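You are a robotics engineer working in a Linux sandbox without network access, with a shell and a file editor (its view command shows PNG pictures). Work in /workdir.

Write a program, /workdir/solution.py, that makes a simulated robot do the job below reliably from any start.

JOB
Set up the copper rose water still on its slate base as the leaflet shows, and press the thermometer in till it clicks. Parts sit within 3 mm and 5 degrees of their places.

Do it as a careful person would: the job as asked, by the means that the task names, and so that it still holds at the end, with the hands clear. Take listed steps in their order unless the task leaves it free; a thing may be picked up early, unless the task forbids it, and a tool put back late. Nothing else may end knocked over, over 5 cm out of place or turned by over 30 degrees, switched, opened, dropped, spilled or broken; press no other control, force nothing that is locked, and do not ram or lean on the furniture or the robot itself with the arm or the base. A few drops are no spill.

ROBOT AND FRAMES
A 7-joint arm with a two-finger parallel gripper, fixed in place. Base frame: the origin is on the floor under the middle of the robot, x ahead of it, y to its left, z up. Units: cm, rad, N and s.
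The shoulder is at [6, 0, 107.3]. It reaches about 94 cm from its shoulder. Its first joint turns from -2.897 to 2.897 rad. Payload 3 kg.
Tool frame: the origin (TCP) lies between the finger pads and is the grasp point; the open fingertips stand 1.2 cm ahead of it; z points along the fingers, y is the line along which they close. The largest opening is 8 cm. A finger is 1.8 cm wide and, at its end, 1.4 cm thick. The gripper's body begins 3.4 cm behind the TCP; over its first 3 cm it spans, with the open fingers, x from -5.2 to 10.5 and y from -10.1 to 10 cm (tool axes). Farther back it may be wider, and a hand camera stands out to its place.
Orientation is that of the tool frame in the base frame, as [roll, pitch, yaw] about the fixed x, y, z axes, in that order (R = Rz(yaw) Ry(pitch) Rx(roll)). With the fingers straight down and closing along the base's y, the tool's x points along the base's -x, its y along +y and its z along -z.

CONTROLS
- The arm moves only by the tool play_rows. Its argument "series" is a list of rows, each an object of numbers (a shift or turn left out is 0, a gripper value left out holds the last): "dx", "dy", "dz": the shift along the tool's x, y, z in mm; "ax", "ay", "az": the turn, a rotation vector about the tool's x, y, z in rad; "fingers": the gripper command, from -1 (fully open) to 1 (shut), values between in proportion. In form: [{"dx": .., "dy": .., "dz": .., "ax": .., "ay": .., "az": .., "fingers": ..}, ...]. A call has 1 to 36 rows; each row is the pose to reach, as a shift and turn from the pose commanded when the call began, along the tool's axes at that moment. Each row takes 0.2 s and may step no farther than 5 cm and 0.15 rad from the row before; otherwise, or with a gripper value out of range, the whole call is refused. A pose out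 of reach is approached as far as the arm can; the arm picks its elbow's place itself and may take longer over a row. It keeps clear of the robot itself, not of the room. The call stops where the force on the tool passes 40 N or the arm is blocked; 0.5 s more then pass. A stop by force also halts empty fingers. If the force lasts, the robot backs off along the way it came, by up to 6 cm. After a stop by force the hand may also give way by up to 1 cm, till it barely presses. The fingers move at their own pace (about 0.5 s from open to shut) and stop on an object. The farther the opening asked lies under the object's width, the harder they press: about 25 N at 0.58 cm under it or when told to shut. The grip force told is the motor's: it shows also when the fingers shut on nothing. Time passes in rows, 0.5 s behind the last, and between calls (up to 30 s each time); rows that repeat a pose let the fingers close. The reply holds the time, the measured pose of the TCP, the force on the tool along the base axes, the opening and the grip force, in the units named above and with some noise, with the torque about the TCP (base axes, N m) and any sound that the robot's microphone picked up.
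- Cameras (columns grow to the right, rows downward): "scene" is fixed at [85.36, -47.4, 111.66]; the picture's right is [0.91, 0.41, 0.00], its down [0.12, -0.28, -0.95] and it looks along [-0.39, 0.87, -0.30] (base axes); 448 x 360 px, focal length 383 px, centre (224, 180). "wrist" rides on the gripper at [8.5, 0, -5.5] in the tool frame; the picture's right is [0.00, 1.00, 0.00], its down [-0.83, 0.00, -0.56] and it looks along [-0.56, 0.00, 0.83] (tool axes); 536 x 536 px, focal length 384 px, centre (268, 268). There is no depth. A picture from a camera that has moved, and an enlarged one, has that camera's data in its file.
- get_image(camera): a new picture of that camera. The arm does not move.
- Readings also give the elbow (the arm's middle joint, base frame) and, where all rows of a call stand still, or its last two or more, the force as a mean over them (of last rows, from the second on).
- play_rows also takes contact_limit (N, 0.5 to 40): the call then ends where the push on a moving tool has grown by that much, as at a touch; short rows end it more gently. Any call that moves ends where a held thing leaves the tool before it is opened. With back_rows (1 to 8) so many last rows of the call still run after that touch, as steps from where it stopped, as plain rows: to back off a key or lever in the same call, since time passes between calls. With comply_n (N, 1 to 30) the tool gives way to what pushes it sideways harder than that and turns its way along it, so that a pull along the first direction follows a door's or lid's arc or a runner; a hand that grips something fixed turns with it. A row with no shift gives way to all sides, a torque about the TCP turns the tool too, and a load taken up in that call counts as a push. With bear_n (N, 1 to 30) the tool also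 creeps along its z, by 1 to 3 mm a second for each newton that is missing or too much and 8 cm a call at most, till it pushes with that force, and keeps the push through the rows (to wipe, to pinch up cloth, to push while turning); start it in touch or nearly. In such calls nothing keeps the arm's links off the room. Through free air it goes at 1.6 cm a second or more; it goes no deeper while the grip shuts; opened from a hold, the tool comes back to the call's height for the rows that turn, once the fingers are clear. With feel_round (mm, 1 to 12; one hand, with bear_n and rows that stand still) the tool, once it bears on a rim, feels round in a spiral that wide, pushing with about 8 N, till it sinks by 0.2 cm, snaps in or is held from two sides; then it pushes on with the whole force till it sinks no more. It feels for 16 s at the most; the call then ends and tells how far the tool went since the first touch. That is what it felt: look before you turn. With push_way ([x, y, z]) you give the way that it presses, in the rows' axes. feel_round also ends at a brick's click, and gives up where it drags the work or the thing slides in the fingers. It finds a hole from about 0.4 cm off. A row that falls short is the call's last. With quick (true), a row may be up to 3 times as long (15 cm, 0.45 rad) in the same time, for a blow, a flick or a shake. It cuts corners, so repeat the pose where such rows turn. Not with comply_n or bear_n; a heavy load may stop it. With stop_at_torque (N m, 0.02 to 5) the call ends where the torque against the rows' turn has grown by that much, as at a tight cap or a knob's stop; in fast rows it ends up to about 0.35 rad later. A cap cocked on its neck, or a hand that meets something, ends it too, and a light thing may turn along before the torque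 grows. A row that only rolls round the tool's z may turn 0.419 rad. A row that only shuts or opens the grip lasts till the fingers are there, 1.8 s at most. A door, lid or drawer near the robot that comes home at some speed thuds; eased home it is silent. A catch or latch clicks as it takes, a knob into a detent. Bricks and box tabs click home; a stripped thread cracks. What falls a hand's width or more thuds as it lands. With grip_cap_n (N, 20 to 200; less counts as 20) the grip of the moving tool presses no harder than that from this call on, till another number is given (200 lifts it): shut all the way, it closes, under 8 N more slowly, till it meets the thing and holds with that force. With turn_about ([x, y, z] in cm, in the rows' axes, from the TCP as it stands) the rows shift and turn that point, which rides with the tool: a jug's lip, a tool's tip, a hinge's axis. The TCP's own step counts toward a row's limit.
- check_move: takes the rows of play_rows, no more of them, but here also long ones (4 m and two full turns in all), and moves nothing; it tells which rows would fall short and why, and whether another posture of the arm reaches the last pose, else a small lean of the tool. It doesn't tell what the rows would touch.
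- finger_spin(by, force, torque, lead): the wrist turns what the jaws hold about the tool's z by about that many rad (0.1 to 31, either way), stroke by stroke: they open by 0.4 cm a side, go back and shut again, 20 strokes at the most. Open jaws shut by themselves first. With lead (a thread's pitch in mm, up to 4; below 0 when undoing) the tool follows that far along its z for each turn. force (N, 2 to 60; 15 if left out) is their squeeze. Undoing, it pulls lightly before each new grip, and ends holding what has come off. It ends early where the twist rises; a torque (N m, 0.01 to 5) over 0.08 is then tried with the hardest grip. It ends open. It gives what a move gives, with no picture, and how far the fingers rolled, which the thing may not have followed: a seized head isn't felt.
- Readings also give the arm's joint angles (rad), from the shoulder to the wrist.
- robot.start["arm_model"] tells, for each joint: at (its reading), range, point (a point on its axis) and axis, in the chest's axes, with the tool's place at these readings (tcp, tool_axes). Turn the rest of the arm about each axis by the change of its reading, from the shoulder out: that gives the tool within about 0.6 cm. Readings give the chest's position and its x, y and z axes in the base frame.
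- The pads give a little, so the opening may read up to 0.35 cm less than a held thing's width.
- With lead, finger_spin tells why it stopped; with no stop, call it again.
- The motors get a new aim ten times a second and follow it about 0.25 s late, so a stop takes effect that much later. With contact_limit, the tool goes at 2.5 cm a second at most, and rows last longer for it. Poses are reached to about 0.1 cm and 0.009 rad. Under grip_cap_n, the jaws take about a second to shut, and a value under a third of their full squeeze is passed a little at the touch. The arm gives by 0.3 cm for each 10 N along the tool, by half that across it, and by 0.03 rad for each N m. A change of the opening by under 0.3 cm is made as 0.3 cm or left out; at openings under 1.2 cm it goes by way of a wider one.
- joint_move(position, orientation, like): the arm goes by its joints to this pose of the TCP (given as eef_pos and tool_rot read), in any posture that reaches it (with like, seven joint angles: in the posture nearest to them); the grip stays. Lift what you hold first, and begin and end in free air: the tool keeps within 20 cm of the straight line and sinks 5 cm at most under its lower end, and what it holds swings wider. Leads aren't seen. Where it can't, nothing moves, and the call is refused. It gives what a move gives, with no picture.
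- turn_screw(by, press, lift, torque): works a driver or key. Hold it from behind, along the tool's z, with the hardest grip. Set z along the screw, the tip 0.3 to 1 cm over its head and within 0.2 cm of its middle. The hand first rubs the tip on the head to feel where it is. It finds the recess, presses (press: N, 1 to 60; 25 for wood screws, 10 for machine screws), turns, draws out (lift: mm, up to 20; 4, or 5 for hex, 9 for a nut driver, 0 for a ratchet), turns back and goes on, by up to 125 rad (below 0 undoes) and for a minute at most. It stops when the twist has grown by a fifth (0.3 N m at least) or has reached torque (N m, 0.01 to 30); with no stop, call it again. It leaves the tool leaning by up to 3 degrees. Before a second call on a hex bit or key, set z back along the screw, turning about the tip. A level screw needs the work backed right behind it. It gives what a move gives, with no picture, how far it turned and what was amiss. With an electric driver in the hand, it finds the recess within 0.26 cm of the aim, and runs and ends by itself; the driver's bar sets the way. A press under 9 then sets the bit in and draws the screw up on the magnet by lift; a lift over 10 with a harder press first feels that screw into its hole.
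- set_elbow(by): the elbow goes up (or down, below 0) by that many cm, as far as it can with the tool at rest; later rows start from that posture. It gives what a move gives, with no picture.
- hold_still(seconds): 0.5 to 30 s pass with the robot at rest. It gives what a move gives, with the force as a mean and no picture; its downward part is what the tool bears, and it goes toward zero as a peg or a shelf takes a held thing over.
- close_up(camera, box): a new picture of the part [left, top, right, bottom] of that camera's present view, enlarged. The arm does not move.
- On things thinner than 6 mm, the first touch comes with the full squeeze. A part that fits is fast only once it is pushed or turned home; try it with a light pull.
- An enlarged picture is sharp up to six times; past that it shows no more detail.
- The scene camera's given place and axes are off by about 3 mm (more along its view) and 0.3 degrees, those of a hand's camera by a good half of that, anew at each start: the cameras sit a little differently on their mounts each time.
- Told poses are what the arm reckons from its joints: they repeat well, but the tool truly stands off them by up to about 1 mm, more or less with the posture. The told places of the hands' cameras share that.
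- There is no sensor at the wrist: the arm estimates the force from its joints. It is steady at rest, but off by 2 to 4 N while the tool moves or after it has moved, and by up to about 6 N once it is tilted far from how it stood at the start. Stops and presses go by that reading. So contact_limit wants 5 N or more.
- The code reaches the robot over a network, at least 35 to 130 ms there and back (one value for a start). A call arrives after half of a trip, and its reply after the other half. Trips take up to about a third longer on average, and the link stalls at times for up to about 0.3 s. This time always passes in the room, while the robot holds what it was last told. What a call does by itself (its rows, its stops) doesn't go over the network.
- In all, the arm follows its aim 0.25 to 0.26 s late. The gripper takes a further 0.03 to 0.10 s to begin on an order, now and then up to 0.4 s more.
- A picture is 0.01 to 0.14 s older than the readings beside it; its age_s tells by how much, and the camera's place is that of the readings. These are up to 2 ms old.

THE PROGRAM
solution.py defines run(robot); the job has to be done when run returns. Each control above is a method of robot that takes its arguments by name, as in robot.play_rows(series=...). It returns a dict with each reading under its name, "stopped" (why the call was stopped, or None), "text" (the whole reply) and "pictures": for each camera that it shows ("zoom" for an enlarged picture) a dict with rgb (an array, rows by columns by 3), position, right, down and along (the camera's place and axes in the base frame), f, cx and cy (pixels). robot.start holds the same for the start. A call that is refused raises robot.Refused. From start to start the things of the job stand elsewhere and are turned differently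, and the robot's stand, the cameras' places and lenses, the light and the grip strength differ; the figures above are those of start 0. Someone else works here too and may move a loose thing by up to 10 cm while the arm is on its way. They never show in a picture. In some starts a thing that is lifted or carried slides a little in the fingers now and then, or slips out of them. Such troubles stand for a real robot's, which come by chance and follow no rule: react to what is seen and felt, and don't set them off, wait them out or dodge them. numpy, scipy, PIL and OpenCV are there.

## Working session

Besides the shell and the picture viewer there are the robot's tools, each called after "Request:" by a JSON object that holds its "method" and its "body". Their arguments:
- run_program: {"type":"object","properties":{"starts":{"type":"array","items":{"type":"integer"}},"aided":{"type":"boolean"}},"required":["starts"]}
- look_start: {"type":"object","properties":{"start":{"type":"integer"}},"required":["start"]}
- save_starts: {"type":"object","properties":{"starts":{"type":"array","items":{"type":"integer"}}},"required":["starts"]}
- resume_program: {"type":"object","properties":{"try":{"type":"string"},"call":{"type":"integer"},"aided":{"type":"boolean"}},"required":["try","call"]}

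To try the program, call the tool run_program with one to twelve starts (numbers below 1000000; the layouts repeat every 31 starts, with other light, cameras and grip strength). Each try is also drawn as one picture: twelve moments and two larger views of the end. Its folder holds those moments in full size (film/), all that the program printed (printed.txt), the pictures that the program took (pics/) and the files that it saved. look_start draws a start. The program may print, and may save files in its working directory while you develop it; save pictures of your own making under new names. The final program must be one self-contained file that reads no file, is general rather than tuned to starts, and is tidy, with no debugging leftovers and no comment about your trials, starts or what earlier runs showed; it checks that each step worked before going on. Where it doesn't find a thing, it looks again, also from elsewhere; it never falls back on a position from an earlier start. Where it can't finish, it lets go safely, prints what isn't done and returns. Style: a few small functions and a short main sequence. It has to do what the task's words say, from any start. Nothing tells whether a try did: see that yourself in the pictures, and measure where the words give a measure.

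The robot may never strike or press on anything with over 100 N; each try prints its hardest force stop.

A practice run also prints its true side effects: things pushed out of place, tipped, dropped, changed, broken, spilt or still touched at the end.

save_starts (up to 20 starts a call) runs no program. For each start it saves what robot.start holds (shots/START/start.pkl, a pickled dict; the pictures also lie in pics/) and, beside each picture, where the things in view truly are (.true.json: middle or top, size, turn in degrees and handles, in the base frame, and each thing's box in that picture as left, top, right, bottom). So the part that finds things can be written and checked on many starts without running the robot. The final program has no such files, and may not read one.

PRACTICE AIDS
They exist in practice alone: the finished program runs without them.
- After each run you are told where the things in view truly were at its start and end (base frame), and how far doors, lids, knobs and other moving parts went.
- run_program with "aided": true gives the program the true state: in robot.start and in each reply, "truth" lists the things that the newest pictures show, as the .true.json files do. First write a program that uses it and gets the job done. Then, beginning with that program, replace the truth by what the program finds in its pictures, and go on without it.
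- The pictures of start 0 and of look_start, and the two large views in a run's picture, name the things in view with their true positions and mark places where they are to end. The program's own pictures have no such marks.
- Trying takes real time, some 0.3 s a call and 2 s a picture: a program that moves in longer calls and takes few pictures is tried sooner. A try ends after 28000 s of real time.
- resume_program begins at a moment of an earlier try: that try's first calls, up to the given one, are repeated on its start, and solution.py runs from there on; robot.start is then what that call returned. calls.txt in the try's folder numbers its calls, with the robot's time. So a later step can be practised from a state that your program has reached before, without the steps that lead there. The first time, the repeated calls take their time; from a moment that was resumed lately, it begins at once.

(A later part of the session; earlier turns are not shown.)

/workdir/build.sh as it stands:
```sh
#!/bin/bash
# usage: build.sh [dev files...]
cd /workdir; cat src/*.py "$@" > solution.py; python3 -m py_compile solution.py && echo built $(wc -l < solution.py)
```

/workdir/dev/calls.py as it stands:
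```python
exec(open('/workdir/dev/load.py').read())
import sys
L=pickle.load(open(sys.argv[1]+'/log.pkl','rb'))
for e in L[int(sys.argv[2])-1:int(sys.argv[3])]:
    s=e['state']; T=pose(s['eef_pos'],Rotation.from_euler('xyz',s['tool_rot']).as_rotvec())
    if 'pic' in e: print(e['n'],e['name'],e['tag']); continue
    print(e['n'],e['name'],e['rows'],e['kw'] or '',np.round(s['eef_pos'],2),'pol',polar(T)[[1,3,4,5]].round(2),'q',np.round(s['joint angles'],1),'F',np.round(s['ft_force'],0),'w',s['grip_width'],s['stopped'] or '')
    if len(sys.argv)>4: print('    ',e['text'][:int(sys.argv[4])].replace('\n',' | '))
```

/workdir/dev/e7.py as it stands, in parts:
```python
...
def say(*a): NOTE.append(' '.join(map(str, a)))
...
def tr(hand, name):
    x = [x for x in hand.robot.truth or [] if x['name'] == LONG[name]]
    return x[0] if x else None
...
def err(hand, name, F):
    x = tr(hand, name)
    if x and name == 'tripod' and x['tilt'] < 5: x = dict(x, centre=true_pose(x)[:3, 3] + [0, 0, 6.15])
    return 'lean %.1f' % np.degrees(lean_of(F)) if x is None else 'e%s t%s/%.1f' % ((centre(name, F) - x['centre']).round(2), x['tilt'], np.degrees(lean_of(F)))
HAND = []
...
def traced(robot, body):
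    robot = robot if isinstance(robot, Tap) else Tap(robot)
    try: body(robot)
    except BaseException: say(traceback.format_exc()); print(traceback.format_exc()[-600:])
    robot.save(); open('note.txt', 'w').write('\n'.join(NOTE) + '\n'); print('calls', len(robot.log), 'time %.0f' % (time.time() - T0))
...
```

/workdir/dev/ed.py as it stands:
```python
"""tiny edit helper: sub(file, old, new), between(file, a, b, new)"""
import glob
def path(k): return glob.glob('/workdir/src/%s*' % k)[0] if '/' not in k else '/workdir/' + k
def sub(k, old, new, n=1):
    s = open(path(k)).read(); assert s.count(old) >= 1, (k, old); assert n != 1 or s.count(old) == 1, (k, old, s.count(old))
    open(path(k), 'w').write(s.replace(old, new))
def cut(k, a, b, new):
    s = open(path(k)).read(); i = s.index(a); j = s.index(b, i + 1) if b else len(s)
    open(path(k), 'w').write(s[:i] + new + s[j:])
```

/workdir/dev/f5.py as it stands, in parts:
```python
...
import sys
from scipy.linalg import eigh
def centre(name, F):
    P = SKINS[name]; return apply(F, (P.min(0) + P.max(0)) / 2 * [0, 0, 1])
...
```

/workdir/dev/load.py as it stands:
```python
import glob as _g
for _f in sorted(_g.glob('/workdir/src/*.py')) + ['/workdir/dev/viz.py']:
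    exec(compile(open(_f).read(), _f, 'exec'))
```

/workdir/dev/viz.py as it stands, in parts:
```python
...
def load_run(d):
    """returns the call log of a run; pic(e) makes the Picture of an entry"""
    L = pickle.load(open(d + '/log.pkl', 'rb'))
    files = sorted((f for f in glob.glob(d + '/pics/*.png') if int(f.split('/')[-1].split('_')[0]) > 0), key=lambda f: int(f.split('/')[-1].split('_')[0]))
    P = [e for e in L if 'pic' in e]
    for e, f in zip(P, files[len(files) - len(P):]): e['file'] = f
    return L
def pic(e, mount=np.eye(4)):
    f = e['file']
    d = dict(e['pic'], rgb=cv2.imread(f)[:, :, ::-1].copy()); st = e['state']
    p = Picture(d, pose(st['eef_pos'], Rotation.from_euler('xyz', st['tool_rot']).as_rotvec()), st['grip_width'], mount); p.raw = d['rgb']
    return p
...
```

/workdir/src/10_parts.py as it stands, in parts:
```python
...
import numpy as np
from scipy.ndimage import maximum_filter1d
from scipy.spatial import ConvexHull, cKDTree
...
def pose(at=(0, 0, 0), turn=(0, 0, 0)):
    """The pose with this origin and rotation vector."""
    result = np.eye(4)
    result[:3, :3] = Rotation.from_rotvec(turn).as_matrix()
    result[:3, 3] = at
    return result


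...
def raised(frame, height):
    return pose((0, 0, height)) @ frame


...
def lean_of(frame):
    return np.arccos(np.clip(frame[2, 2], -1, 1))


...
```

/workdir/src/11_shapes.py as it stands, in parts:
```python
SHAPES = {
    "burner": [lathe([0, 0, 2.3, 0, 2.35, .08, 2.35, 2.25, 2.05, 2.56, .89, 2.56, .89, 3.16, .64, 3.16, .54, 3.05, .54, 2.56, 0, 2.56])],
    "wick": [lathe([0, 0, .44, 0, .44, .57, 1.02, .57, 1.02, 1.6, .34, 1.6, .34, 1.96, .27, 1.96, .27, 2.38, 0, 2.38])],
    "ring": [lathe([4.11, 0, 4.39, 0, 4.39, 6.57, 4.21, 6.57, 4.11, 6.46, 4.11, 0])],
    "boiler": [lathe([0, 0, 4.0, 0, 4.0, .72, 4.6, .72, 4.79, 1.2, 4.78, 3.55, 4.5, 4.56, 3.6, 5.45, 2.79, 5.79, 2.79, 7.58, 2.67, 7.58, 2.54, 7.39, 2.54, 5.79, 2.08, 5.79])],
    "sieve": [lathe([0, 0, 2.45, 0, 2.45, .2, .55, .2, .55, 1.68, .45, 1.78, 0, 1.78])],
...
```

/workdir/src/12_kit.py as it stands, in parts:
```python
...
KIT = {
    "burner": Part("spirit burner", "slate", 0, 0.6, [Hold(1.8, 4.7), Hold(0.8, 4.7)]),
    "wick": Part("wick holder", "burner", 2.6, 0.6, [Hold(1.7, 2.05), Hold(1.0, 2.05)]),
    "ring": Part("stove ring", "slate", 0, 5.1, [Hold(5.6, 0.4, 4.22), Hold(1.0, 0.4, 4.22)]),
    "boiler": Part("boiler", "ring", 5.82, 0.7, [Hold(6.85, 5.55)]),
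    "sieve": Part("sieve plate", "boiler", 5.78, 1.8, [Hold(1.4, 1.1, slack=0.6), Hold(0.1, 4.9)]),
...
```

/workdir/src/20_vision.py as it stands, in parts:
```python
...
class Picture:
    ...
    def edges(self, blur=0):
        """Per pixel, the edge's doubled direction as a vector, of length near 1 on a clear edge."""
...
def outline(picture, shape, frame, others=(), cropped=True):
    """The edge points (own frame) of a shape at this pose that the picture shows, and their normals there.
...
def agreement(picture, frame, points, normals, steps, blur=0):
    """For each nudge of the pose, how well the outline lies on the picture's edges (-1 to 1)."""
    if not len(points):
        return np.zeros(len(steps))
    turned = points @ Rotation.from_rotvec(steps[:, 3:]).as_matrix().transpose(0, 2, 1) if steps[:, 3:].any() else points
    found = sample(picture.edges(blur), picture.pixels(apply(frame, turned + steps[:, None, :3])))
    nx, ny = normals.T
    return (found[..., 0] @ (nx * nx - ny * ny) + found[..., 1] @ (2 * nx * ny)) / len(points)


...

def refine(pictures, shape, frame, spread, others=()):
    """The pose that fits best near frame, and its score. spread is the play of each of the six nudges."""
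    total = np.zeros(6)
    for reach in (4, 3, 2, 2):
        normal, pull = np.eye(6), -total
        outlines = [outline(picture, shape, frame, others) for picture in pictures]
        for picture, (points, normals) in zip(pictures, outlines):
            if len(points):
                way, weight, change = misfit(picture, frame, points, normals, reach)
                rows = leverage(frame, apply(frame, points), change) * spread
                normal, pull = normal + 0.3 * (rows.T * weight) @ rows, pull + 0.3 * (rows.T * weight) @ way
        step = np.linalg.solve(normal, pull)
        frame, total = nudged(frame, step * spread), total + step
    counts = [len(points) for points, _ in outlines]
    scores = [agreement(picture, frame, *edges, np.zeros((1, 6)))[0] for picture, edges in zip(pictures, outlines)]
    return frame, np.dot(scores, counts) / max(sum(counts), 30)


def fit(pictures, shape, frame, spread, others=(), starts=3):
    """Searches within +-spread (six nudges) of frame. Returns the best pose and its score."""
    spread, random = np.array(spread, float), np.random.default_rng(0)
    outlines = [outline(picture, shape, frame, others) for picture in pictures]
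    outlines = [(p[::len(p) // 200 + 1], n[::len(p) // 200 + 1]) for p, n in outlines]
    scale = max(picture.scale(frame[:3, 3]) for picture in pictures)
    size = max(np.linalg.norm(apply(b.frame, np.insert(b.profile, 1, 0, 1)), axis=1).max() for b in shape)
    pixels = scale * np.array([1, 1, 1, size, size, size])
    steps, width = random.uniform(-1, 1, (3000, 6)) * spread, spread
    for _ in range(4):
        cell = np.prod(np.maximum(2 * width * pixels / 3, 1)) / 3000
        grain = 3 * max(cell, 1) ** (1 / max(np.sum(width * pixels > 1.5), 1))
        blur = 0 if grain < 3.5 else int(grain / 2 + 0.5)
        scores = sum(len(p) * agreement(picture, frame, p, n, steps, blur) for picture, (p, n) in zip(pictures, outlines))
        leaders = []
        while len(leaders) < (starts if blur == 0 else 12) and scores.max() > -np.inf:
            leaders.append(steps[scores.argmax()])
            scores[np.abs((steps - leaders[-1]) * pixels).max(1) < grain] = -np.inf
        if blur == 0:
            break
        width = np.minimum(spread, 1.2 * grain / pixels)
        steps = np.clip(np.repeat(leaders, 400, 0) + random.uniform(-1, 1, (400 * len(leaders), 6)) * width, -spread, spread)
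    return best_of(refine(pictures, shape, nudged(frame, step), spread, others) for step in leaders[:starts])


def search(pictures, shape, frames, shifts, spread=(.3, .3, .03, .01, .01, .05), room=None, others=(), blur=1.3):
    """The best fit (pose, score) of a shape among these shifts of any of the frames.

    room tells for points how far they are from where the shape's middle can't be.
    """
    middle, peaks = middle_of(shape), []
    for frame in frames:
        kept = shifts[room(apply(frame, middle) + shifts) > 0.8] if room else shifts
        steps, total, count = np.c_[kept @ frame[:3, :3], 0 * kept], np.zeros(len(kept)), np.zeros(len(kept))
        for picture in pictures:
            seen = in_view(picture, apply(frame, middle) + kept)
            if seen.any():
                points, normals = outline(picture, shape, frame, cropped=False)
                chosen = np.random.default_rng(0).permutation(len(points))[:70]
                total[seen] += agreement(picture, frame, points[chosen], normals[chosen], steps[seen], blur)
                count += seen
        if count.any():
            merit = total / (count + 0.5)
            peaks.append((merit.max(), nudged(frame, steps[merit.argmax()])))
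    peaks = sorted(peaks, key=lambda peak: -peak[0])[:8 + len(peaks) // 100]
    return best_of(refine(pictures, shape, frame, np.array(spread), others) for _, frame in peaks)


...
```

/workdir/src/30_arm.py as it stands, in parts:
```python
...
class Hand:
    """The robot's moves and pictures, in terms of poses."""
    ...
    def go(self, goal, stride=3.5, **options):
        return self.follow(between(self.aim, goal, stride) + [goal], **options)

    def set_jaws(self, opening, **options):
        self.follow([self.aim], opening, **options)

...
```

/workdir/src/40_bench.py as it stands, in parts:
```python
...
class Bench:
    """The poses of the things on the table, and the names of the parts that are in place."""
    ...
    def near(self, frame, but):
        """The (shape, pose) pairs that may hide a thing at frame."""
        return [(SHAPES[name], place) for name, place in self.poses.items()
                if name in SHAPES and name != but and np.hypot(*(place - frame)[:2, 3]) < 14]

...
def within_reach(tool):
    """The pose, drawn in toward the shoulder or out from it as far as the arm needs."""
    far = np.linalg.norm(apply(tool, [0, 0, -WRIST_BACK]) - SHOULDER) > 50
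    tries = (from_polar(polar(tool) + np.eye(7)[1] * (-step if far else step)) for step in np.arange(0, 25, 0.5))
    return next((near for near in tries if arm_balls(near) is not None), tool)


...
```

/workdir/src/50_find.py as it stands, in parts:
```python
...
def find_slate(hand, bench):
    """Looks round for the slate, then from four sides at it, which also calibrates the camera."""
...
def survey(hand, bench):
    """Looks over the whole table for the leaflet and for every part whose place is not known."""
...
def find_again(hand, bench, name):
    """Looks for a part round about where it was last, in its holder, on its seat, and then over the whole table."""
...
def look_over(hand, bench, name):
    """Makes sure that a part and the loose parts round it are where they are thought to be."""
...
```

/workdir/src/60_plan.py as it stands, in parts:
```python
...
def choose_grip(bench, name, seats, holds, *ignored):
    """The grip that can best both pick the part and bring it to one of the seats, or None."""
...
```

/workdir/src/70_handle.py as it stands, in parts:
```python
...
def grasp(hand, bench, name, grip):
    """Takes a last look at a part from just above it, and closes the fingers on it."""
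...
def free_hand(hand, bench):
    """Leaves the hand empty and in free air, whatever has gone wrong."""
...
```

```bash
cd /workdir && cp -r src /tmp/src_021 && python3 - <<'E'
import sys; sys.path.insert(0,'dev')
from ed import *
sub('20', '''    counts = [len(points) for points, _ in outlines]
    scores = [agreement(picture, frame, *edges, np.zeros((1, 6)))[0] for picture, edges in zip(pictures, outlines)]
    return frame, np.dot(scores, counts) / max(sum(counts), 30)
''', '''    return frame, score_of(pictures, outlines, frame)
''')
sub('20', '''def refine(''', '''def score_of(pictures, outlines, frame):
    """How well the outlines lie on edges. A match that holds in one direction only, as along a straight edge, counts little."""
    rows = [(agreement(picture, frame, points, normals, np.zeros((1, 6)))[0], normals @ picture.camera[:3, :2].T)
            for picture, (points, normals) in zip(pictures, outlines)]
    matches, ways = map(np.concatenate, zip(*rows))
    mean = matches.sum() / max(len(matches), 30)
    weakest = eigh((ways.T * matches) @ ways + 3 * mean * np.eye(3), ways.T @ ways + 3 * np.eye(3))[0][0]
    return min(mean, 2 * weakest)


def refine(''')
sub('20', '''    """For each nudge of the pose, how well the outline lies on the picture's edges (-1 to 1)."""
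    if not len(points):
        return np.zeros(len(steps))
''', '''    """For each nudge of the pose and each point of the outline, how well it lies on an edge (-1 to 1)."""
    if not len(points):
        return np.zeros((len(steps), 0))
''')
sub('20', '''    return (found[..., 0] @ (nx * nx - ny * ny) + found[..., 1] @ (2 * nx * ny)) / len(points)
''', '''    return found[..., 0] * np.float32(nx * nx - ny * ny) + found[..., 1] * np.float32(2 * nx * ny)
''')
sub('20', "scores = sum(len(p) * agreement(picture, frame, p, n, steps, blur) for", "scores = sum(agreement(picture, frame, p, n, steps, blur).sum(1) for")
sub('20', "total[seen] += agreement(picture, frame, points[chosen], normals[chosen], steps[seen], blur)", "total[seen] += agreement(picture, frame, points[chosen], normals[chosen], steps[seen], blur).mean(1)")
sub('10', "from scipy.ndimage", "from scipy.linalg import eigh\nfrom scipy.ndimage")
E
grep -n "agreement" src/* dev/*.py | grep -v "^src/20" ; cat > dev/f6.py <<'E'
exec(open('/workdir/dev/load.py').read())
import sys, collections
R = collections.defaultdict(list)
for d in sorted(glob.glob('runs/021*') + glob.glob('runs/018*')):
    L = load_run(d)
    for e in L:
        if 'fit' in e and 'file' in e and e['fit'] is not None:
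            kind, name = e['tag'].split(); p = pic(e, e['mount']); b = Bench(); b.poses = e.get('poses', {}); F = e['fit']
            o = outline(p, SHAPES[name], F, b.near(F, name) if kind == 'see' else ())
            m = agreement(p, F, *o, np.zeros((1, 6))).sum() / max(len(o[0]), 30); s = score_of([p], [o], F)
            R[kind, name].append((m, s))
for k, v in R.items():
    v = np.array(v); v = v[v[:, 0] > 0.2]; print(k, len(v), 'mean min %.2f' % v[:, 0].min(), 'new min %.2f' % v[:, 1].min(), 'lowered', (v[:, 1] < v[:, 0] - 1e-6).sum())
E
python3 dev/f6.py; ls dev; cat dev/s1.py | head -40
```

```text
dev/s5.py:10:            a=agreement(p,T,P[c],N[c],np.c_[sh+d,0*sh],1.3); tot=tot+a; row.append(round(a[len(a)//2],2))
dev/s9.py:14:        pts,n=outline(p,W(x),G,[(ends,F)]); t+=agreement(p,G,pts,n,np.zeros((1,6)),blur)[0]/2
('see', 'burner') 37 mean min 0.29 new min 0.29 lowered 0
('grip', 'burner') 40 mean min 0.45 new min 0.45 lowered 0
('see', 'wick') 30 mean min 0.51 new min 0.51 lowered 0
('grip', 'wick') 32 mean min 0.40 new min 0.40 lowered 0
('see', 'ring') 30 mean min 0.57 new min 0.57 lowered 0
('grip', 'ring') 29 mean min 0.60 new min 0.60 lowered 0
('see', 'boiler') 27 mean min 0.66 new min 0.66 lowered 0
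('grip', 'boiler') 26 mean min 0.68 new min 0.68 lowered 0
('see', 'sieve') 28 mean min 0.56 new min 0.56 lowered 0
('grip', 'sieve') 28 mean min 0.64 new min 0.64 lowered 0
('see', 'column') 27 mean min 0.56 new min 0.56 lowered 0
('grip', 'column') 26 mean min 0.60 new min 0.60 lowered 0
('see', 'basket') 26 mean min 0.36 new min 0.36 lowered 0
('grip', 'basket') 24 mean min 0.61 new min 0.61 lowered 0
('see', 'helmet') 23 mean min 0.70 new min 0.70 lowered 0
('grip', 'helmet') 23 mean min 0.68 new min 0.68 lowered 0
('see', 'bottle') 32 mean min 0.59 new min 0.59 lowered 0
('grip', 'bottle') 47 mean min 0.50 new min 0.50 lowered 0
('see', 'funnel') 18 mean min 0.59 new min 0.59 lowered 0
('grip', 'funnel') 18 mean min 0.58 new min 0.58 lowered 0
('see', 'tripod') 18 mean min 0.61 new min 0.61 lowered 0
('grip', 'tripod') 17 mean min 0.54 new min 0.54 lowered 0
('see', 'pot') 15 mean min 0.51 new min 0.51 lowered 0
('grip', 'pot') 16 mean min 0.59 new min 0.59 lowered 0
('see', 'coil') 14 mean min 0.25 new min 0.25 lowered 0
('grip', 'coil') 13 mean min 0.26 new min 0.26 lowered 0
('see', 'lid') 14 mean min 0.61 new min 0.61 lowered 0
('grip', 'lid') 17 mean min 0.63 new min 0.63 lowered 0
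('see', 'pipe') 14 mean min 0.56 new min 0.56 lowered 0
('grip', 'pipe') 14 mean min 0.62 new min 0.62 lowered 0
('see', 'thermometer') 14 mean min 0.69 new min 0.69 lowered 0
('grip', 'thermometer') 14 mean min 0.62 new min 0.62 lowered 0
_drop.py
_state.py
b1.py
b2.py
b3.py
bundle.py
cal.pkl
calls.py
e1.py
e2.py
e3.py
e4.py
e5.py
e6.py
e7.py
e8.py
e9.py
ed.py
explib.py
f1.py
f2.py
f3.py
f4.py
f5.py
f6.py
fix.py
fix2.py
fix3.py
k1.py
k2.py
load.py
log.py
lying.pkl
mkdrop.py
mounts.pkl
p1.py
p2.py
ref.py
res.py
rz.py
s1.py
s10.py
s2.py
s3.py
s4.py
s5.py
s6.py
s7.py
s8.py
s9.py
show.py
slips.py
t1.py
top.py
viz.py
x1.py
x2.py
exec(open('/workdir/dev/load.py').read())
import glob
RUNS=sorted(glob.glob('runs/009*')+glob.glob('runs/010*'))
def all_truth(L):
    t={}
    for e in L:
        if e.get('truth'): t.update(truth_of(e))
    return t
if __name__=='__main__':
  out={}
  for r in RUNS:
    L=load_run(r); E=[e for e in L if 'pic' in e]; tr=all_truth(L); S0=tr['pipe']@pose((.27,10.47,1.2))
    for e in E[:2]:
        t=time.time(); p=pic(e); c=p.camera[:3,3]; b=bearing(c)
        rings=[lathe(l.profile) for l in SLATE[:2]]
        spots=[pose(apply(pose((6,0,75.8),(0,0,b)),q)) for q in grid(np.arange(34,83,12),np.arange(-24,25,12),[0])]
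        F,s=search([p],rings,spots,6)[0]
        G,s2=search([p],SLATE,[F@pose(turn=(0,0,a))@pose((7.75,0,0)) for a in np.arange(0,6.28,.04)],0.2,3)[0]
        print(r,'rings %.2f slate %.2f'%(s,s2),(inv(S0)@G)[:3,3],round(yaw_of(inv(S0)@G),3),'%.1fs'%(time.time()-t))
    P=[pic(e) for e in E if e['tag']=='slate']; t=time.time()
    S,m=calibrate(P,SLATE,S0@pose((.3,-.3,0),(0,0,.02)))
    print('   cal',(inv(S0)@S)[:3,3],round(yaw_of(inv(S0)@S),4),m[:3,3],turn_of(m),'%.1fs'%(time.time()-t),[np.round((inv(S)@refine([p],SLATE,S,np.array([.2,.2,0,0,0,0]))[0])[:2,3],2).tolist() for p in P], refine(P,SLATE,S,np.zeros(6))[1])
    out[r]=(S,m)
  pickle.dump(out,open('dev/cal.pkl','wb'))
```

```bash
cd /workdir && cat > dev/x3.py <<'E'
def body(robot):
    hand, bench = Hand(robot), Bench(); HAND[:] = [hand]
    find_slate(hand, bench); survey(hand, bench); rng = np.random.default_rng(int(abs(hand.tool[0, 3]) * 1000)); out = []
    for name in ['tripod', 'bottle', 'basket', 'lid', 'pot', 'thermometer', 'wick', 'funnel', 'coil', 'pipe']:
        try:
            look_over(hand, bench, name); say(name, '#%d' % len(robot.log))
            if lean_of(bench.poses[name]) > 0.2: continue
            grip = choose_grip(bench, name, [raised(bench.poses[name], 5)], KIT[name].holds[:1])
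            if grip is None: continue
            grasp(hand, bench, name, grip); h = rng.uniform(2, 9); first = bench.poses[name]
            hand.go(raised(hand.aim, h), 0.7)
            hand.held = None; hand.set_jaws(hand.opening + 0.5); hand.set_jaws(hand.opening); hand.go(within_reach(raised(hand.tool, 8)), 1)
            find_again(hand, bench, name); x = tr(hand, name)
            say(' RESULT', name, 'h%.1f' % h, 'moved %.1f' % np.linalg.norm((bench.poses[name] - first)[:2, 3]), err(hand, name, bench.poses[name]))
            out.append((name, dict(bench.poses)))
        except Trouble as t:
            say(' FAILED', name, t); free_hand(hand, bench)
            if name not in bench.poses: bench.poses[name] = pose((0, 0, 0))
    pickle.dump(out, open('drops.pkl', 'wb'))
def run(robot): traced(robot, body)
E
./build.sh dev/log.py dev/e7.py dev/x3.py
```

```text
built 1348
```

Request:
{"method": "run_program", "body": {"starts": [0,7,10,13,16,23,4,9], "aided": true}}

```text
start 0: the program ran to its end; ended at 731 s after 335 calls; force stops 0; side effects: still wick on the floor; picture: runs/022_start0/film.png
truly, at the start (base frame, cm): spirit burner middle [29.3, 47.2, 75.6], turned -3.0 degrees; wick holder middle [36.6, 34.5, 77.7], turned -45.0 degrees; stove ring middle [27.1, 62.8, 77.3], turned 157.0 degrees; copper boiler middle [36.5, 71.8, 77.8], turned 40.0 degrees; sieve plate middle [21.4, 53.2, 74.9], turned 13.0 degrees; copper column middle [16.6, 72.2, 77.1], turned 5.0 degrees; petal basket middle [10.4, 60.3, 76.8], turned 139.0 degrees; copper helmet middle [55.4, 57.2, 77.1], turned -148.0 degrees; rose water bottle middle [69.4, 16.5, 77.4], turned 107.0 degrees; steel funnel middle [28.1, 35.1, 76.0], turned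 -158.0 degrees; tripod middle [81.5, 28.9, 80.2], turned 138.0 degrees; cooler pot middle [64.9, 3.0, 77.9], turned -139.0 degrees; cooling coil middle [45.5, 25.7, 80.3], turned -45.0 degrees; cooler lid middle [75.0, 8.8, 75.1], turned 143.0 degrees; swan neck pipe middle [44.1, 35.6, 78.5], turned -45.0 degrees; dial thermometer middle [75.0, 21.6, 75.3], turned 150.0 degrees
truly, at the end (base frame, cm): spirit burner middle [29.3, 47.2, 75.6], turned -3.0 degrees; stove ring middle [27.1, 62.8, 77.3], turned 157.0 degrees; copper boiler middle [36.5, 71.8, 77.8], turned 40.0 degrees; sieve plate middle [21.4, 53.2, 74.9], turned 13.0 degrees; copper column middle [16.6, 72.2, 77.1], turned 5.0 degrees; petal basket middle [10.2, 60.2, 76.8], turned 139.0 degrees; copper helmet middle [55.4, 57.2, 77.1], turned -148.0 degrees; rose water bottle middle [69.4, 16.5, 77.4], turned 107.0 degrees; steel funnel middle [28.1, 35.1, 76.1], turned -158.0 degrees; tripod middle [72.7, 31.8, 80.2], turned 138.0 degrees; cooler pot middle [65.4, 2.6, 77.9], turned -139.0 degrees; cooling coil middle [45.5, 25.7, 80.3], turned -45.0 degrees; cooler lid middle [75.0, 8.6, 75.1], turned 151.0 degrees; swan neck pipe middle [44.0, 35.6, 78.5], turned -45.0 degrees; dial thermometer middle [75.0, 21.6, 75.3], turned 150.0 degrees; slate base middle [51.5, 43.0, 75.5], turned -45.0 degrees
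calls 335 time 654

start 7: the program ran to its end; ended at 619 s after 296 calls; force stops 1, the hardest at 84 N; side effects: none; picture: runs/022_start7/film.png
truly, at the start (base frame, cm): spirit burner middle [38.1, 20.5, 75.6], turned -86.0 degrees; wick holder middle [40.3, -1.5, 77.7], turned -90.0 degrees; stove ring middle [49.4, 17.8, 77.3], turned -5.0 degrees; copper boiler middle [76.3, 26.1, 77.8], turned 84.0 degrees; sieve plate middle [42.0, 39.5, 74.9], turned -142.0 degrees; copper column middle [56.3, 28.9, 77.1], turned -60.0 degrees; petal basket middle [41.5, 8.4, 76.8], turned 103.0 degrees; copper helmet middle [61.3, 18.0, 77.1], turned -64.0 degrees; rose water bottle middle [38.5, -44.1, 77.4], turned -27.0 degrees; steel funnel middle [40.3, -7.0, 77.5], turned -90.0 degrees; tripod middle [68.0, -29.4, 80.2], turned 166.0 degrees; cooler pot middle [54.7, -25.9, 77.9], turned -2.0 degrees; cooling coil middle [39.9, -29.6, 79.7], turned 49.0 degrees; cooler lid middle [54.1, -42.1, 75.1], turned -154.0 degrees; swan neck pipe middle [46.3, -6.0, 78.5], turned -90.0 degrees; dial thermometer middle [34.3, -13.8, 75.3], turned -81.0 degrees
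truly, at the end (base frame, cm): spirit burner middle [38.1, 20.5, 75.6], turned -86.0 degrees; wick holder middle [6.8, 15.6, 5.6], turned -172.0 degrees; stove ring middle [49.4, 17.8, 77.3], turned -5.0 degrees; copper boiler middle [76.3, 26.1, 77.8], turned 84.0 degrees; sieve plate middle [42.0, 39.5, 74.9], turned -142.0 degrees; copper column middle [56.3, 28.9, 77.1], turned -60.0 degrees; petal basket middle [41.4, 8.4, 76.8], turned 103.0 degrees; copper helmet middle [61.3, 18.0, 77.1], turned -64.0 degrees; rose water bottle middle [38.4, -44.1, 77.4], turned -27.0 degrees; steel funnel middle [40.3, -7.0, 77.5], turned -91.0 degrees; tripod middle [64.0, -34.6, 80.2], turned 156.0 degrees; cooler pot middle [55.3, -25.4, 77.9], turned -2.0 degrees; cooling coil middle [39.9, -29.6, 79.7], turned 49.0 degrees; cooler lid middle [54.1, -42.1, 75.1], turned -154.0 degrees; swan neck pipe middle [46.3, -6.0, 78.5], turned -90.0 degrees; dial thermometer middle [34.3, -13.8, 75.3], turned -81.0 degrees
calls 296 time 609

start 10: the program ran to its end; ended at 712 s after 343 calls; force stops 0; side effects: still thermometer on the floor; picture: runs/022_start10/film.png
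truly, at the start (base frame, cm): spirit burner middle [15.2, 50.9, 75.6], turned 49.0 degrees; wick holder middle [29.5, 34.5, 77.7], turned -45.0 degrees; stove ring middle [25.3, 54.7, 77.3], turned -56.0 degrees; copper boiler middle [34.7, 66.1, 77.8], turned -85.0 degrees; sieve plate middle [20.2, 42.5, 74.9], turned 14.0 degrees; copper column middle [11.3, 73.2, 77.1], turned -176.0 degrees; petal basket middle [14.2, 60.2, 76.8], turned 34.0 degrees; copper helmet middle [23.7, 77.0, 77.1], turned -82.0 degrees; rose water bottle middle [71.3, 6.3, 77.4], turned -4.0 degrees; steel funnel middle [60.5, 43.2, 76.0], turned 102.0 degrees; tripod middle [68.2, 35.5, 80.2], turned -150.0 degrees; cooler pot middle [62.6, 20.0, 77.9], turned -82.0 degrees; cooling coil middle [49.6, 14.1, 79.7], turned -48.0 degrees; cooler lid middle [84.1, 30.4, 75.1], turned 92.0 degrees; swan neck pipe middle [37.0, 35.6, 78.5], turned -45.0 degrees; dial thermometer middle [36.0, 22.3, 75.3], turned 135.0 degrees
truly, at the end (base frame, cm): spirit burner middle [15.2, 50.9, 75.6], turned 49.0 degrees; wick holder middle [34.1, 35.0, 75.2], turned -21.0 degrees; stove ring middle [25.3, 54.7, 77.3], turned -56.0 degrees; copper boiler middle [34.7, 66.1, 77.8], turned -85.0 degrees; sieve plate middle [20.2, 42.5, 74.9], turned 14.0 degrees; copper column middle [11.3, 73.2, 77.1], turned -176.0 degrees; petal basket middle [14.1, 60.1, 76.8], turned 34.0 degrees; copper helmet middle [23.7, 77.0, 77.1], turned -82.0 degrees; rose water bottle middle [71.3, 6.3, 77.4], turned -6.0 degrees; steel funnel middle [58.0, 41.0, 75.3], turned 23.0 degrees; tripod middle [69.0, 35.5, 80.2], turned -153.0 degrees; cooler pot middle [62.4, 21.1, 77.9], turned -82.0 degrees; cooling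 coil middle [49.6, 14.1, 79.7], turned -48.0 degrees; cooler lid middle [83.8, 30.6, 75.1], turned 90.0 degrees; swan neck pipe middle [36.7, 36.3, 79.7], turned -46.0 degrees; slate base middle [44.4, 43.0, 75.5], turned -45.0 degrees
calls 343 time 671

start 13: the program ran to its end; ended at 692 s after 324 calls; force stops 0; side effects: none; picture: runs/022_start13/film.png
truly, at the start (base frame, cm): spirit burner middle [12.2, 69.7, 75.6], turned -165.0 degrees; wick holder middle [26.0, 38.1, 77.7], turned -45.0 degrees; stove ring middle [20.7, 59.3, 77.3], turned -33.0 degrees; copper boiler middle [29.3, 69.9, 77.8], turned -159.0 degrees; sieve plate middle [14.0, 49.8, 74.9], turned 38.0 degrees; copper column middle [21.9, 83.0, 77.1], turned 101.0 degrees; petal basket middle [1.2, 76.8, 76.8], turned -3.0 degrees; copper helmet middle [3.1, 63.7, 77.1], turned 6.0 degrees; rose water bottle middle [41.6, 27.6, 77.4], turned 124.0 degrees; steel funnel middle [20.9, 46.1, 76.0], turned 125.0 degrees; tripod middle [67.9, 41.1, 80.2], turned 77.0 degrees; cooler pot middle [56.9, 28.4, 77.9], turned 60.0 degrees; cooling coil middle [57.7, 14.4, 79.7], turned 102.0 degrees; cooler lid middle [74.3, 24.6, 75.1], turned 126.0 degrees; swan neck pipe middle [33.4, 39.1, 78.5], turned -45.0 degrees; dial thermometer middle [45.0, 18.5, 75.3], turned -11.0 degrees
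truly, at the end (base frame, cm): spirit burner middle [12.2, 69.7, 75.6], turned -165.0 degrees; wick holder middle [26.0, 38.1, 77.7], turned -46.0 degrees; stove ring middle [20.7, 59.3, 77.3], turned -33.0 degrees; copper boiler middle [29.3, 69.9, 77.8], turned -159.0 degrees; sieve plate middle [14.0, 49.8, 74.9], turned 38.0 degrees; copper column middle [21.9, 83.0, 77.1], turned 101.0 degrees; petal basket middle [1.2, 76.8, 76.8], turned -3.0 degrees; copper helmet middle [3.1, 63.7, 77.1], turned 6.0 degrees; rose water bottle middle [41.6, 27.6, 77.4], turned 124.0 degrees; steel funnel middle [19.8, 45.9, 75.3], turned 114.0 degrees; tripod middle [67.7, 41.1, 80.2], turned 77.0 degrees; cooler pot middle [56.9, 28.5, 77.9], turned 62.0 degrees; cooling coil middle [57.7, 14.4, 79.7], turned 102.0 degrees; cooler lid middle [74.6, 23.4, 75.1], turned 126.0 degrees; swan neck pipe middle [33.4, 39.0, 78.5], turned -45.0 degrees; dial thermometer middle [50.8, 21.4, 75.5], turned -63.0 degrees
calls 324 time 630

start 16: the program ran to its end; ended at 1123 s after 481 calls; force stops 0; side effects: still bottle broken; picture: runs/022_start16/film.png
truly, at the start (base frame, cm): spirit burner middle [32.1, 27.4, 75.6], turned 105.0 degrees; wick holder middle [35.3, -6.5, 77.7], turned -90.0 degrees; stove ring middle [48.0, 17.1, 77.3], turned 169.0 degrees; copper boiler middle [60.6, 14.2, 77.8], turned -89.0 degrees; sieve plate middle [29.9, 0.7, 74.9], turned 112.0 degrees; copper column middle [67.0, 29.0, 77.1], turned -160.0 degrees; petal basket middle [33.8, 16.1, 76.8], turned -177.0 degrees; copper helmet middle [43.0, 29.1, 77.1], turned -30.0 degrees; rose water bottle middle [63.6, -27.3, 77.4], turned -7.0 degrees; steel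 funnel middle [37.4, 2.6, 76.0], turned 94.0 degrees; tripod middle [77.6, -40.9, 80.2], turned -136.0 degrees; cooler pot middle [46.5, -33.0, 77.9], turned -84.0 degrees; cooling coil middle [41.7, -42.6, 79.7], turned -31.0 degrees; cooler lid middle [29.7, -41.7, 75.1], turned 44.0 degrees; swan neck pipe middle [41.3, -11.0, 78.5], turned -90.0 degrees; dial thermometer middle [40.1, -24.8, 75.3], turned 10.0 degrees
truly, at the end (base frame, cm): spirit burner middle [32.1, 27.4, 75.6], turned 105.0 degrees; wick holder middle [35.3, -6.5, 77.7], turned -90.0 degrees; stove ring middle [48.0, 17.1, 77.3], turned 169.0 degrees; copper boiler middle [60.6, 14.2, 77.8], turned -89.0 degrees; sieve plate middle [29.9, 0.7, 74.9], turned 112.0 degrees; copper column middle [67.0, 29.0, 77.1], turned -160.0 degrees; petal basket middle [33.8, 16.0, 76.8], turned -177.0 degrees; copper helmet middle [43.0, 29.1, 77.1], turned -30.0 degrees; rose water bottle middle [377.4, -729.0, -5998.0], turned 106.0 degrees; steel funnel middle [35.7, 1.2, 75.3], turned 111.0 degrees; tripod middle [85.9, -33.5, 77.2], turned -27.0 degrees; cooler pot middle [39.4, -32.4, 77.9], turned -85.0 degrees; cooling coil middle [41.7, -42.6, 79.7], turned -30.0 degrees; cooler lid middle [29.6, -41.6, 75.1], turned 44.0 degrees; swan neck pipe middle [41.3, -11.0, 78.5], turned -91.0 degrees; dial thermometer middle [40.1, -24.8, 75.3], turned 10.0 degrees
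calls 481 time 1100

start 23: the program ran to its end; ended at 599 s after 280 calls; force stops 0; side effects: none; picture: runs/022_start23/film.png
truly, at the start (base frame, cm): spirit burner middle [5.1, 47.6, 75.6], turned 30.0 degrees; wick holder middle [29.6, 27.4, 77.7], turned -45.0 degrees; stove ring middle [24.3, 49.7, 77.3], turned 128.0 degrees; copper boiler middle [46.6, 54.2, 77.8], turned -137.0 degrees; sieve plate middle [23.8, 29.5, 74.9], turned 137.0 degrees; copper column middle [23.3, 71.9, 77.1], turned -166.0 degrees; petal basket middle [30.2, 57.3, 76.8], turned 126.0 degrees; copper helmet middle [12.5, 56.8, 77.1], turned 8.0 degrees; rose water bottle middle [45.7, 4.1, 77.4], turned -34.0 degrees; steel funnel middle [52.6, 43.7, 76.0], turned -81.0 degrees; tripod middle [71.0, 22.1, 80.2], turned 135.0 degrees; cooler pot middle [60.3, 15.0, 77.9], turned 51.0 degrees; cooling coil middle [17.9, 36.3, 79.7], turned -172.0 degrees; cooler lid middle [67.3, -0.6, 75.1], turned 102.0 degrees; swan neck pipe middle [37.0, 28.5, 78.5], turned -45.0 degrees; dial thermometer middle [44.0, 15.7, 75.3], turned 158.0 degrees
truly, at the end (base frame, cm): spirit burner middle [5.1, 47.6, 75.6], turned 30.0 degrees; wick holder middle [27.0, 35.0, 75.2], turned -106.0 degrees; stove ring middle [24.3, 49.7, 77.3], turned 128.0 degrees; copper boiler middle [46.6, 54.2, 77.8], turned -137.0 degrees; sieve plate middle [23.7, 29.5, 74.9], turned 137.0 degrees; copper column middle [23.3, 71.9, 77.1], turned -166.0 degrees; petal basket middle [29.9, 57.3, 76.8], turned 126.0 degrees; copper helmet middle [12.5, 56.8, 77.1], turned 8.0 degrees; rose water bottle middle [47.9, 0.2, 75.8], turned 33.0 degrees; steel funnel middle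 [54.8, 42.7, 75.3], turned -151.0 degrees; tripod middle [70.8, 22.7, 80.2], turned 135.0 degrees; cooler pot middle [60.2, 16.2, 77.9], turned 51.0 degrees; cooling coil middle [17.8, 36.3, 79.7], turned -172.0 degrees; cooler lid middle [67.3, -0.7, 75.1], turned 102.0 degrees; swan neck pipe middle [37.0, 28.5, 78.5], turned -45.0 degrees; dial thermometer middle [44.0, 15.7, 75.3], turned 158.0 degrees
calls 280 time 548

start 4: the program ran to its end; ended at 555 s after 268 calls; force stops 0; side effects: none; picture: runs/022_start4/film.png
truly, at the start (base frame, cm): spirit burner middle [0.4, 61.4, 75.6], turned -120.0 degrees; wick holder middle [21.5, 40.3, 77.7], turned 0.0 degrees; stove ring middle [3.2, 49.8, 77.3], turned 105.0 degrees; copper boiler middle [0.7, 80.7, 77.8], turned -56.0 degrees; sieve plate middle [20.8, 33.0, 74.9], turned -142.0 degrees; copper column middle [-20.4, 53.1, 77.1], turned -54.0 degrees; petal basket middle [1.9, 36.1, 76.8], turned -26.0 degrees; copper helmet middle [-9.8, 45.4, 77.1], turned 24.0 degrees; rose water bottle middle [44.7, 34.6, 77.4], turned -67.0 degrees; steel funnel middle [27.0, 40.3, 77.5], turned 0.0 degrees; tripod middle [51.4, 61.8, 80.2], turned 126.0 degrees; cooler pot middle [46.3, 44.0, 77.9], turned -89.0 degrees; cooling coil middle [57.2, 36.0, 79.7], turned -20.0 degrees; cooler lid middle [65.9, 62.5, 75.1], turned 135.0 degrees; swan neck pipe middle [26.0, 46.3, 78.5], turned 0.0 degrees; dial thermometer middle [63.0, 42.9, 75.3], turned -21.0 degrees
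truly, at the end (base frame, cm): spirit burner middle [0.4, 61.4, 75.6], turned -120.0 degrees; wick holder middle [21.5, 40.3, 77.7], turned 0.0 degrees; stove ring middle [3.2, 49.8, 77.3], turned 105.0 degrees; copper boiler middle [0.7, 80.7, 77.8], turned -56.0 degrees; sieve plate middle [20.8, 33.0, 74.9], turned -142.0 degrees; copper column middle [-20.4, 53.1, 77.1], turned -54.0 degrees; petal basket middle [2.8, 36.4, 76.8], turned -26.0 degrees; copper helmet middle [-9.8, 45.4, 77.1], turned 24.0 degrees; rose water bottle middle [44.7, 34.7, 77.4], turned -67.0 degrees; steel funnel middle [27.0, 40.3, 77.5], turned 0.0 degrees; tripod middle [55.0, 71.7, 80.2], turned 125.0 degrees; cooler pot middle [46.4, 44.1, 77.9], turned -90.0 degrees; cooling coil middle [57.2, 36.0, 79.7], turned -20.0 degrees; cooler lid middle [65.9, 62.6, 75.1], turned 145.0 degrees; swan neck pipe middle [26.0, 46.3, 78.5], turned 0.0 degrees; slate base middle [26.0, 56.8, 75.5], turned 0.0 degrees
calls 268 time 471

start 9: the program ran to its end; ended at 1233 s after 503 calls; force stops 0; side effects: still funnel on the floor; picture: runs/022_start9/film.png
truly, at the start (base frame, cm): spirit burner middle [51.9, -7.3, 75.6], turned 145.0 degrees; wick holder middle [41.6, -22.5, 77.7], turned -135.0 degrees; stove ring middle [85.9, -35.4, 77.3], turned 119.0 degrees; copper boiler middle [73.4, -29.4, 77.8], turned 131.0 degrees; sieve plate middle [54.4, -16.5, 74.9], turned -52.0 degrees; copper column middle [65.4, -15.4, 77.1], turned -29.0 degrees; petal basket middle [67.9, 0.5, 76.8], turned 160.0 degrees; copper helmet middle [82.8, -4.6, 77.1], turned -128.0 degrees; rose water bottle middle [32.5, -37.5, 77.4], turned 112.0 degrees; steel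 funnel middle [33.3, -22.3, 76.0], turned 81.0 degrees; tripod middle [41.8, -62.3, 80.2], turned 174.0 degrees; cooler pot middle [29.9, -54.0, 77.9], turned 1.0 degrees; cooling coil middle [66.9, -42.0, 79.7], turned 22.0 degrees; cooler lid middle [12.0, -60.7, 75.1], turned 85.0 degrees; swan neck pipe middle [42.6, -29.9, 78.5], turned -135.0 degrees; dial thermometer middle [26.0, -33.1, 75.3], turned 99.0 degrees
truly, at the end (base frame, cm): spirit burner middle [51.9, -7.3, 75.6], turned 145.0 degrees; wick holder middle [41.5, -22.4, 77.7], turned -135.0 degrees; stove ring middle [85.9, -35.4, 77.3], turned 119.0 degrees; copper boiler middle [73.4, -29.4, 77.8], turned 131.0 degrees; sieve plate middle [54.4, -16.5, 74.9], turned -52.0 degrees; copper column middle [65.4, -15.4, 77.1], turned -29.0 degrees; petal basket middle [67.5, 1.7, 76.8], turned 160.0 degrees; copper helmet middle [82.8, -4.6, 77.1], turned -128.0 degrees; rose water bottle middle [32.5, -37.4, 77.4], turned 112.0 degrees; tripod middle [49.6, -53.4, 78.2], turned 132.0 degrees; cooler pot middle [29.7, -54.0, 77.9], turned 0.0 degrees; cooling coil middle [66.8, -42.0, 79.7], turned 22.0 degrees; cooler lid middle [12.0, -60.7, 75.1], turned 88.0 degrees; swan neck pipe middle [42.7, -29.9, 78.5], turned -135.0 degrees; dial thermometer middle [26.0, -33.1, 75.3], turned 99.0 degrees; slate base middle [50.1, -37.3, 75.5], turned -135.0 degrees
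calls 503 time 1095
```

```bash
cd /workdir && for s in 0 7 10 13 16 23 4 9; do echo == $s; grep -E "RESULT|FAILED|TROUBLE" runs/022_start$s/note.txt | grep -vE "moved 0\.[0-9] e.* t0/" | cut -c1-150; done; grep -n "passed its limit" runs/022_start7/calls.txt | head; python3 - <<'E'
import pickle
L=pickle.load(open('/workdir/runs/022_start7/log.pkl','rb'))
for e in L:
    if 'passed its limit' in e['text']: print(e['n'], e['text'][-900:])
E
```

```text
== 0
 FAILED tripod it is not where it was
 TROUBLE#36 it is not where it was
 FAILED wick it is nowhere to be seen
 TROUBLE#270 it is nowhere to be seen
== 7
 FAILED tripod it is not where it was
 TROUBLE#38 it is not where it was
 FAILED lid the arm was stopped on its way: stopped in row 9: the force on the tool passed its limit at 84 N (the readings are from after the stop); t
 TROUBLE#89 the arm was stopped on its way: stopped in row 9: the force on the tool passed its limit at 84 N (the readings are from after the stop); t
 RESULT wick h6.0 moved 1.0 e[-0.01 -0.05  0.03] t0/2.1
 FAILED pipe it is nowhere to be seen
 TROUBLE#294 it is nowhere to be seen
== 10
 RESULT pot h7.8 moved 1.0 e[ 0.02  0.03 -0.02] t0/0.2
 FAILED thermometer it is nowhere to be seen
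 TROUBLE#227 it is nowhere to be seen
 RESULT wick h3.6 moved 4.2 e[-0.07  0.09 -0.06] t39/37.8
 RESULT funnel h2.8 moved 4.3 e[-0.    0.01  0.  ] t61/61.1
== 13
 RESULT lid h5.2 moved 1.3 e[-0.09  0.01 -0.04] t0/0.5
 FAILED thermometer it is not where it was
 TROUBLE#142 it is not where it was
 RESULT funnel h5.5 moved 0.6 e[-0.08 -0.03 -0.07] t61/60.8
 FAILED coil it is nowhere to be seen
 TROUBLE#299 it is nowhere to be seen
== 16
 RESULT tripod h9.0 moved 6.8 e[-0.45  0.04  0.17] t83/82.8
 FAILED bottle it is nowhere to be seen
 TROUBLE#291 it is nowhere to be seen
 FAILED thermometer the fingers met something
 TROUBLE#367 the fingers met something
 RESULT funnel h8.5 moved 0.4 e[ 0.03 -0.03 -0.  ] t61/60.7
== 23
 RESULT bottle h8.0 moved 1.1 e[ 0.02 -0.05 -0.05] t90/90.0
 RESULT pot h4.6 moved 1.1 e[-0.01 -0.07 -0.03] t0/0.2
 RESULT wick h3.9 moved 7.9 e[ 0.03  0.03 -0.13] t39/37.9
 RESULT funnel h5.9 moved 1.2 e[ 0.03 -0.05 -0.07] t61/61.2
== 4
 FAILED tripod it is not where it was
 TROUBLE#38 it is not where it was
 RESULT basket h5.4 moved 1.0 e[-0.01  0.04 -0.1 ] t0/0.1
 RESULT thermometer h8.8 moved 5.7 e[-0.07 -0.05 -0.08] t180/178.6
== 9
 FAILED tripod it is nowhere to be seen
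 TROUBLE#180 it is nowhere to be seen
 RESULT basket h3.2 moved 1.3 e[-0.06 -0.05 -0.07] t0/0.5
 FAILED funnel it is nowhere to be seen
 TROUBLE#459 it is nowhere to be seen
89 clock: 198.0
eef_pos: [54.11, -42.05, 82.94]
tool_rot: [3.133, 0.003, 2.424]
ft_force: [2.8, -1.8, -0.4]
ft_torque: [0.06, 0.13, -0.12]
grip_width: 3.96
grip_force: 0.0
joint angles: [-0.445, 0.628, -0.29, 1.862, 0.281, 0.688, -0.183]
elbow: [27.5, -12.89, 128.21]
joints allow a turn about the tool's z of: [2.618, -4.189]
chest position: [0.0, -0.01, 107.31]
chest axes: [[1.0, 0.0, -0.0002], [0.0, 1.0, -0.0001], [0.0002, 0.0001, 1.0]]
stops so far: 1, the hardest at 84 N
stopped in row 9: the force on the tool passed its limit at 84 N (the readings are from after the stop); the commanded pose is now the measured one
```

```bash
cd /workdir; python3 dev/calls.py runs/022_start7 80 92 0; grep -B12 -A8 "FAILED lid" runs/022_start7/note.txt | cut -c1-140
```

```text
80 play_rows 19  [38.63 11.77 95.56] pol [34.69 -1.22  0.   -0.  ] q [-0.3 -0.6  0.7  2.8  0.5  0.8  0.8] F [ 0. -4.  0.] w 8.01 
     
81 set_elbow 0 {'by': 30} [38.63 11.75 95.48] pol [34.68 -1.21  0.   -0.  ] q [-0.  -0.5  0.4  2.8  0.3  0.8  1. ] F [ 1.  0. -2.] w 8.01 
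     
82 get_image 
83 play_rows 14  [45.72  9.78 95.6 ] pol [40.91  0.09  0.    0.45] q [ 0.   0.   0.2  2.3 -0.   1.3 -0.1] F [ 1. -2. -1.] w 8.01 
     
84 get_image 
85 play_rows 14  [41.31  3.89 95.5 ] pol [35.52  1.42  0.   -0.  ] q [ 0.1 -0.4 -0.   2.8 -0.   0.7 -1.4] F [ 2. -2.  2.] w 8.01 
     
86 get_image 
87 play_rows 23  [ 57.26 -45.   100.33] pol [68.21  0.   -0.    0.45] q [-0.6  0.9 -0.3  0.8  0.2  1.9 -0.1] F [4. 0. 0.] w 8.01 
     
88 get_image 
89 play_rows 9  [ 54.11 -42.05  82.94] pol [63.9   0.   -0.01 -0.  ] q [-0.4  0.6 -0.3  1.9  0.3  0.7 -0.2] F [ 3. -2. -0.] w 3.96 stopped in row 9: the force on the tool passed its limit at 84 N (the readings are from after the stop); the commanded pose is now the measured one
     
90 play_rows 1  [ 54.1  -42.15  83.07] pol [63.95 -0.    0.01 -0.  ] q [-0.4  0.6 -0.3  1.9  0.3  0.7 -0.2] F [ 0. -2. -2.] w 4.56 
     
91 play_rows 8  [ 54.08 -42.2   89.14] pol [63.97  0.    0.01  0.  ] q [-0.4  0.5 -0.3  1.9  0.2  0.8 -0.1] F [ 1. -1. -0.] w 4.56 
     
92 play_rows 9  [ 58.57 -28.   102.35] pol [59.56 -0.    0.01  0.45] q [-0.3  0.5 -0.3  1.5  0.1  1.6 -0.1] F [ 3. -3. -0.] w 8.01 
     
bottle #42
 plan lean 1->1 tilt 0 hold 4.0 pick 0.0 seat 0.0 0s
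 see#44 0.64 d[-0.03  0.01  0.02] e[-0.12 -0.08  0.  ] t0/0.1
 HUNT#61 bottle [ 38.4 -44.2  74. ] 0.60 e[ 0.   -0.15 -0.05] t0/0.1 10s
 RESULT bottle h4.6 moved 0.1 e[ 0.   -0.15 -0.05] t0/0.1
basket #64
 plan lean 0->0 tilt 0 hold 5.1 pick 0.0 seat 0.0 0s
 see#66 0.66 d[ 0.01 -0.   -0.01] e[ 0.01 -0.04 -0.04] t0/0.1
 HUNT#86 basket [41.5  8.4 74. ] 0.55 e[ 0.06 -0.02 -0.08] t0/0.3 5s
 RESULT basket h3.6 moved 0.1 e[ 0.06 -0.02 -0.08] t0/0.3
lid #88
 plan lean 0->0 tilt 0 hold 2.0 pick 0.0 seat 0.0 0s
 FAILED lid the arm was stopped on its way: stopped in row 9: the force on the tool passed its limit at 84 N (the readings are from after th
 TROUBLE#89 the arm was stopped on its way: stopped in row 9: the force on the tool passed its limit at 84 N (the readings are from after th
 HUNT#103 tripod [ 68.1 -29.   74. ] 0.22 e[ 1.84  4.01 -0.35] t0/179.9 21s
 HUNT#110 tripod [ 69.2 -34.4  74. ] 0.14 e[ 7.73 -2.92  0.  ] t0/0.1 12s
 HUNT#116 tripod [ 60.7 -33.6  74. ] 0.66 e[-0.02 -0.12  0.04] t0/0.1 13s
pot #116
 plan lean 0->0 tilt 0 hold 6.5 pick 0.0 seat 0.0 0s
 see#118 0.55 d[-0.02  0.02 -0.04] e[ 0.01 -0.1  -0.06] t0/0.2
 HUNT#135 pot [ 54.7 -26.   74. ] 0.61 e[ 0.02 -0.08 -0.03] t0/0.2 2s
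```

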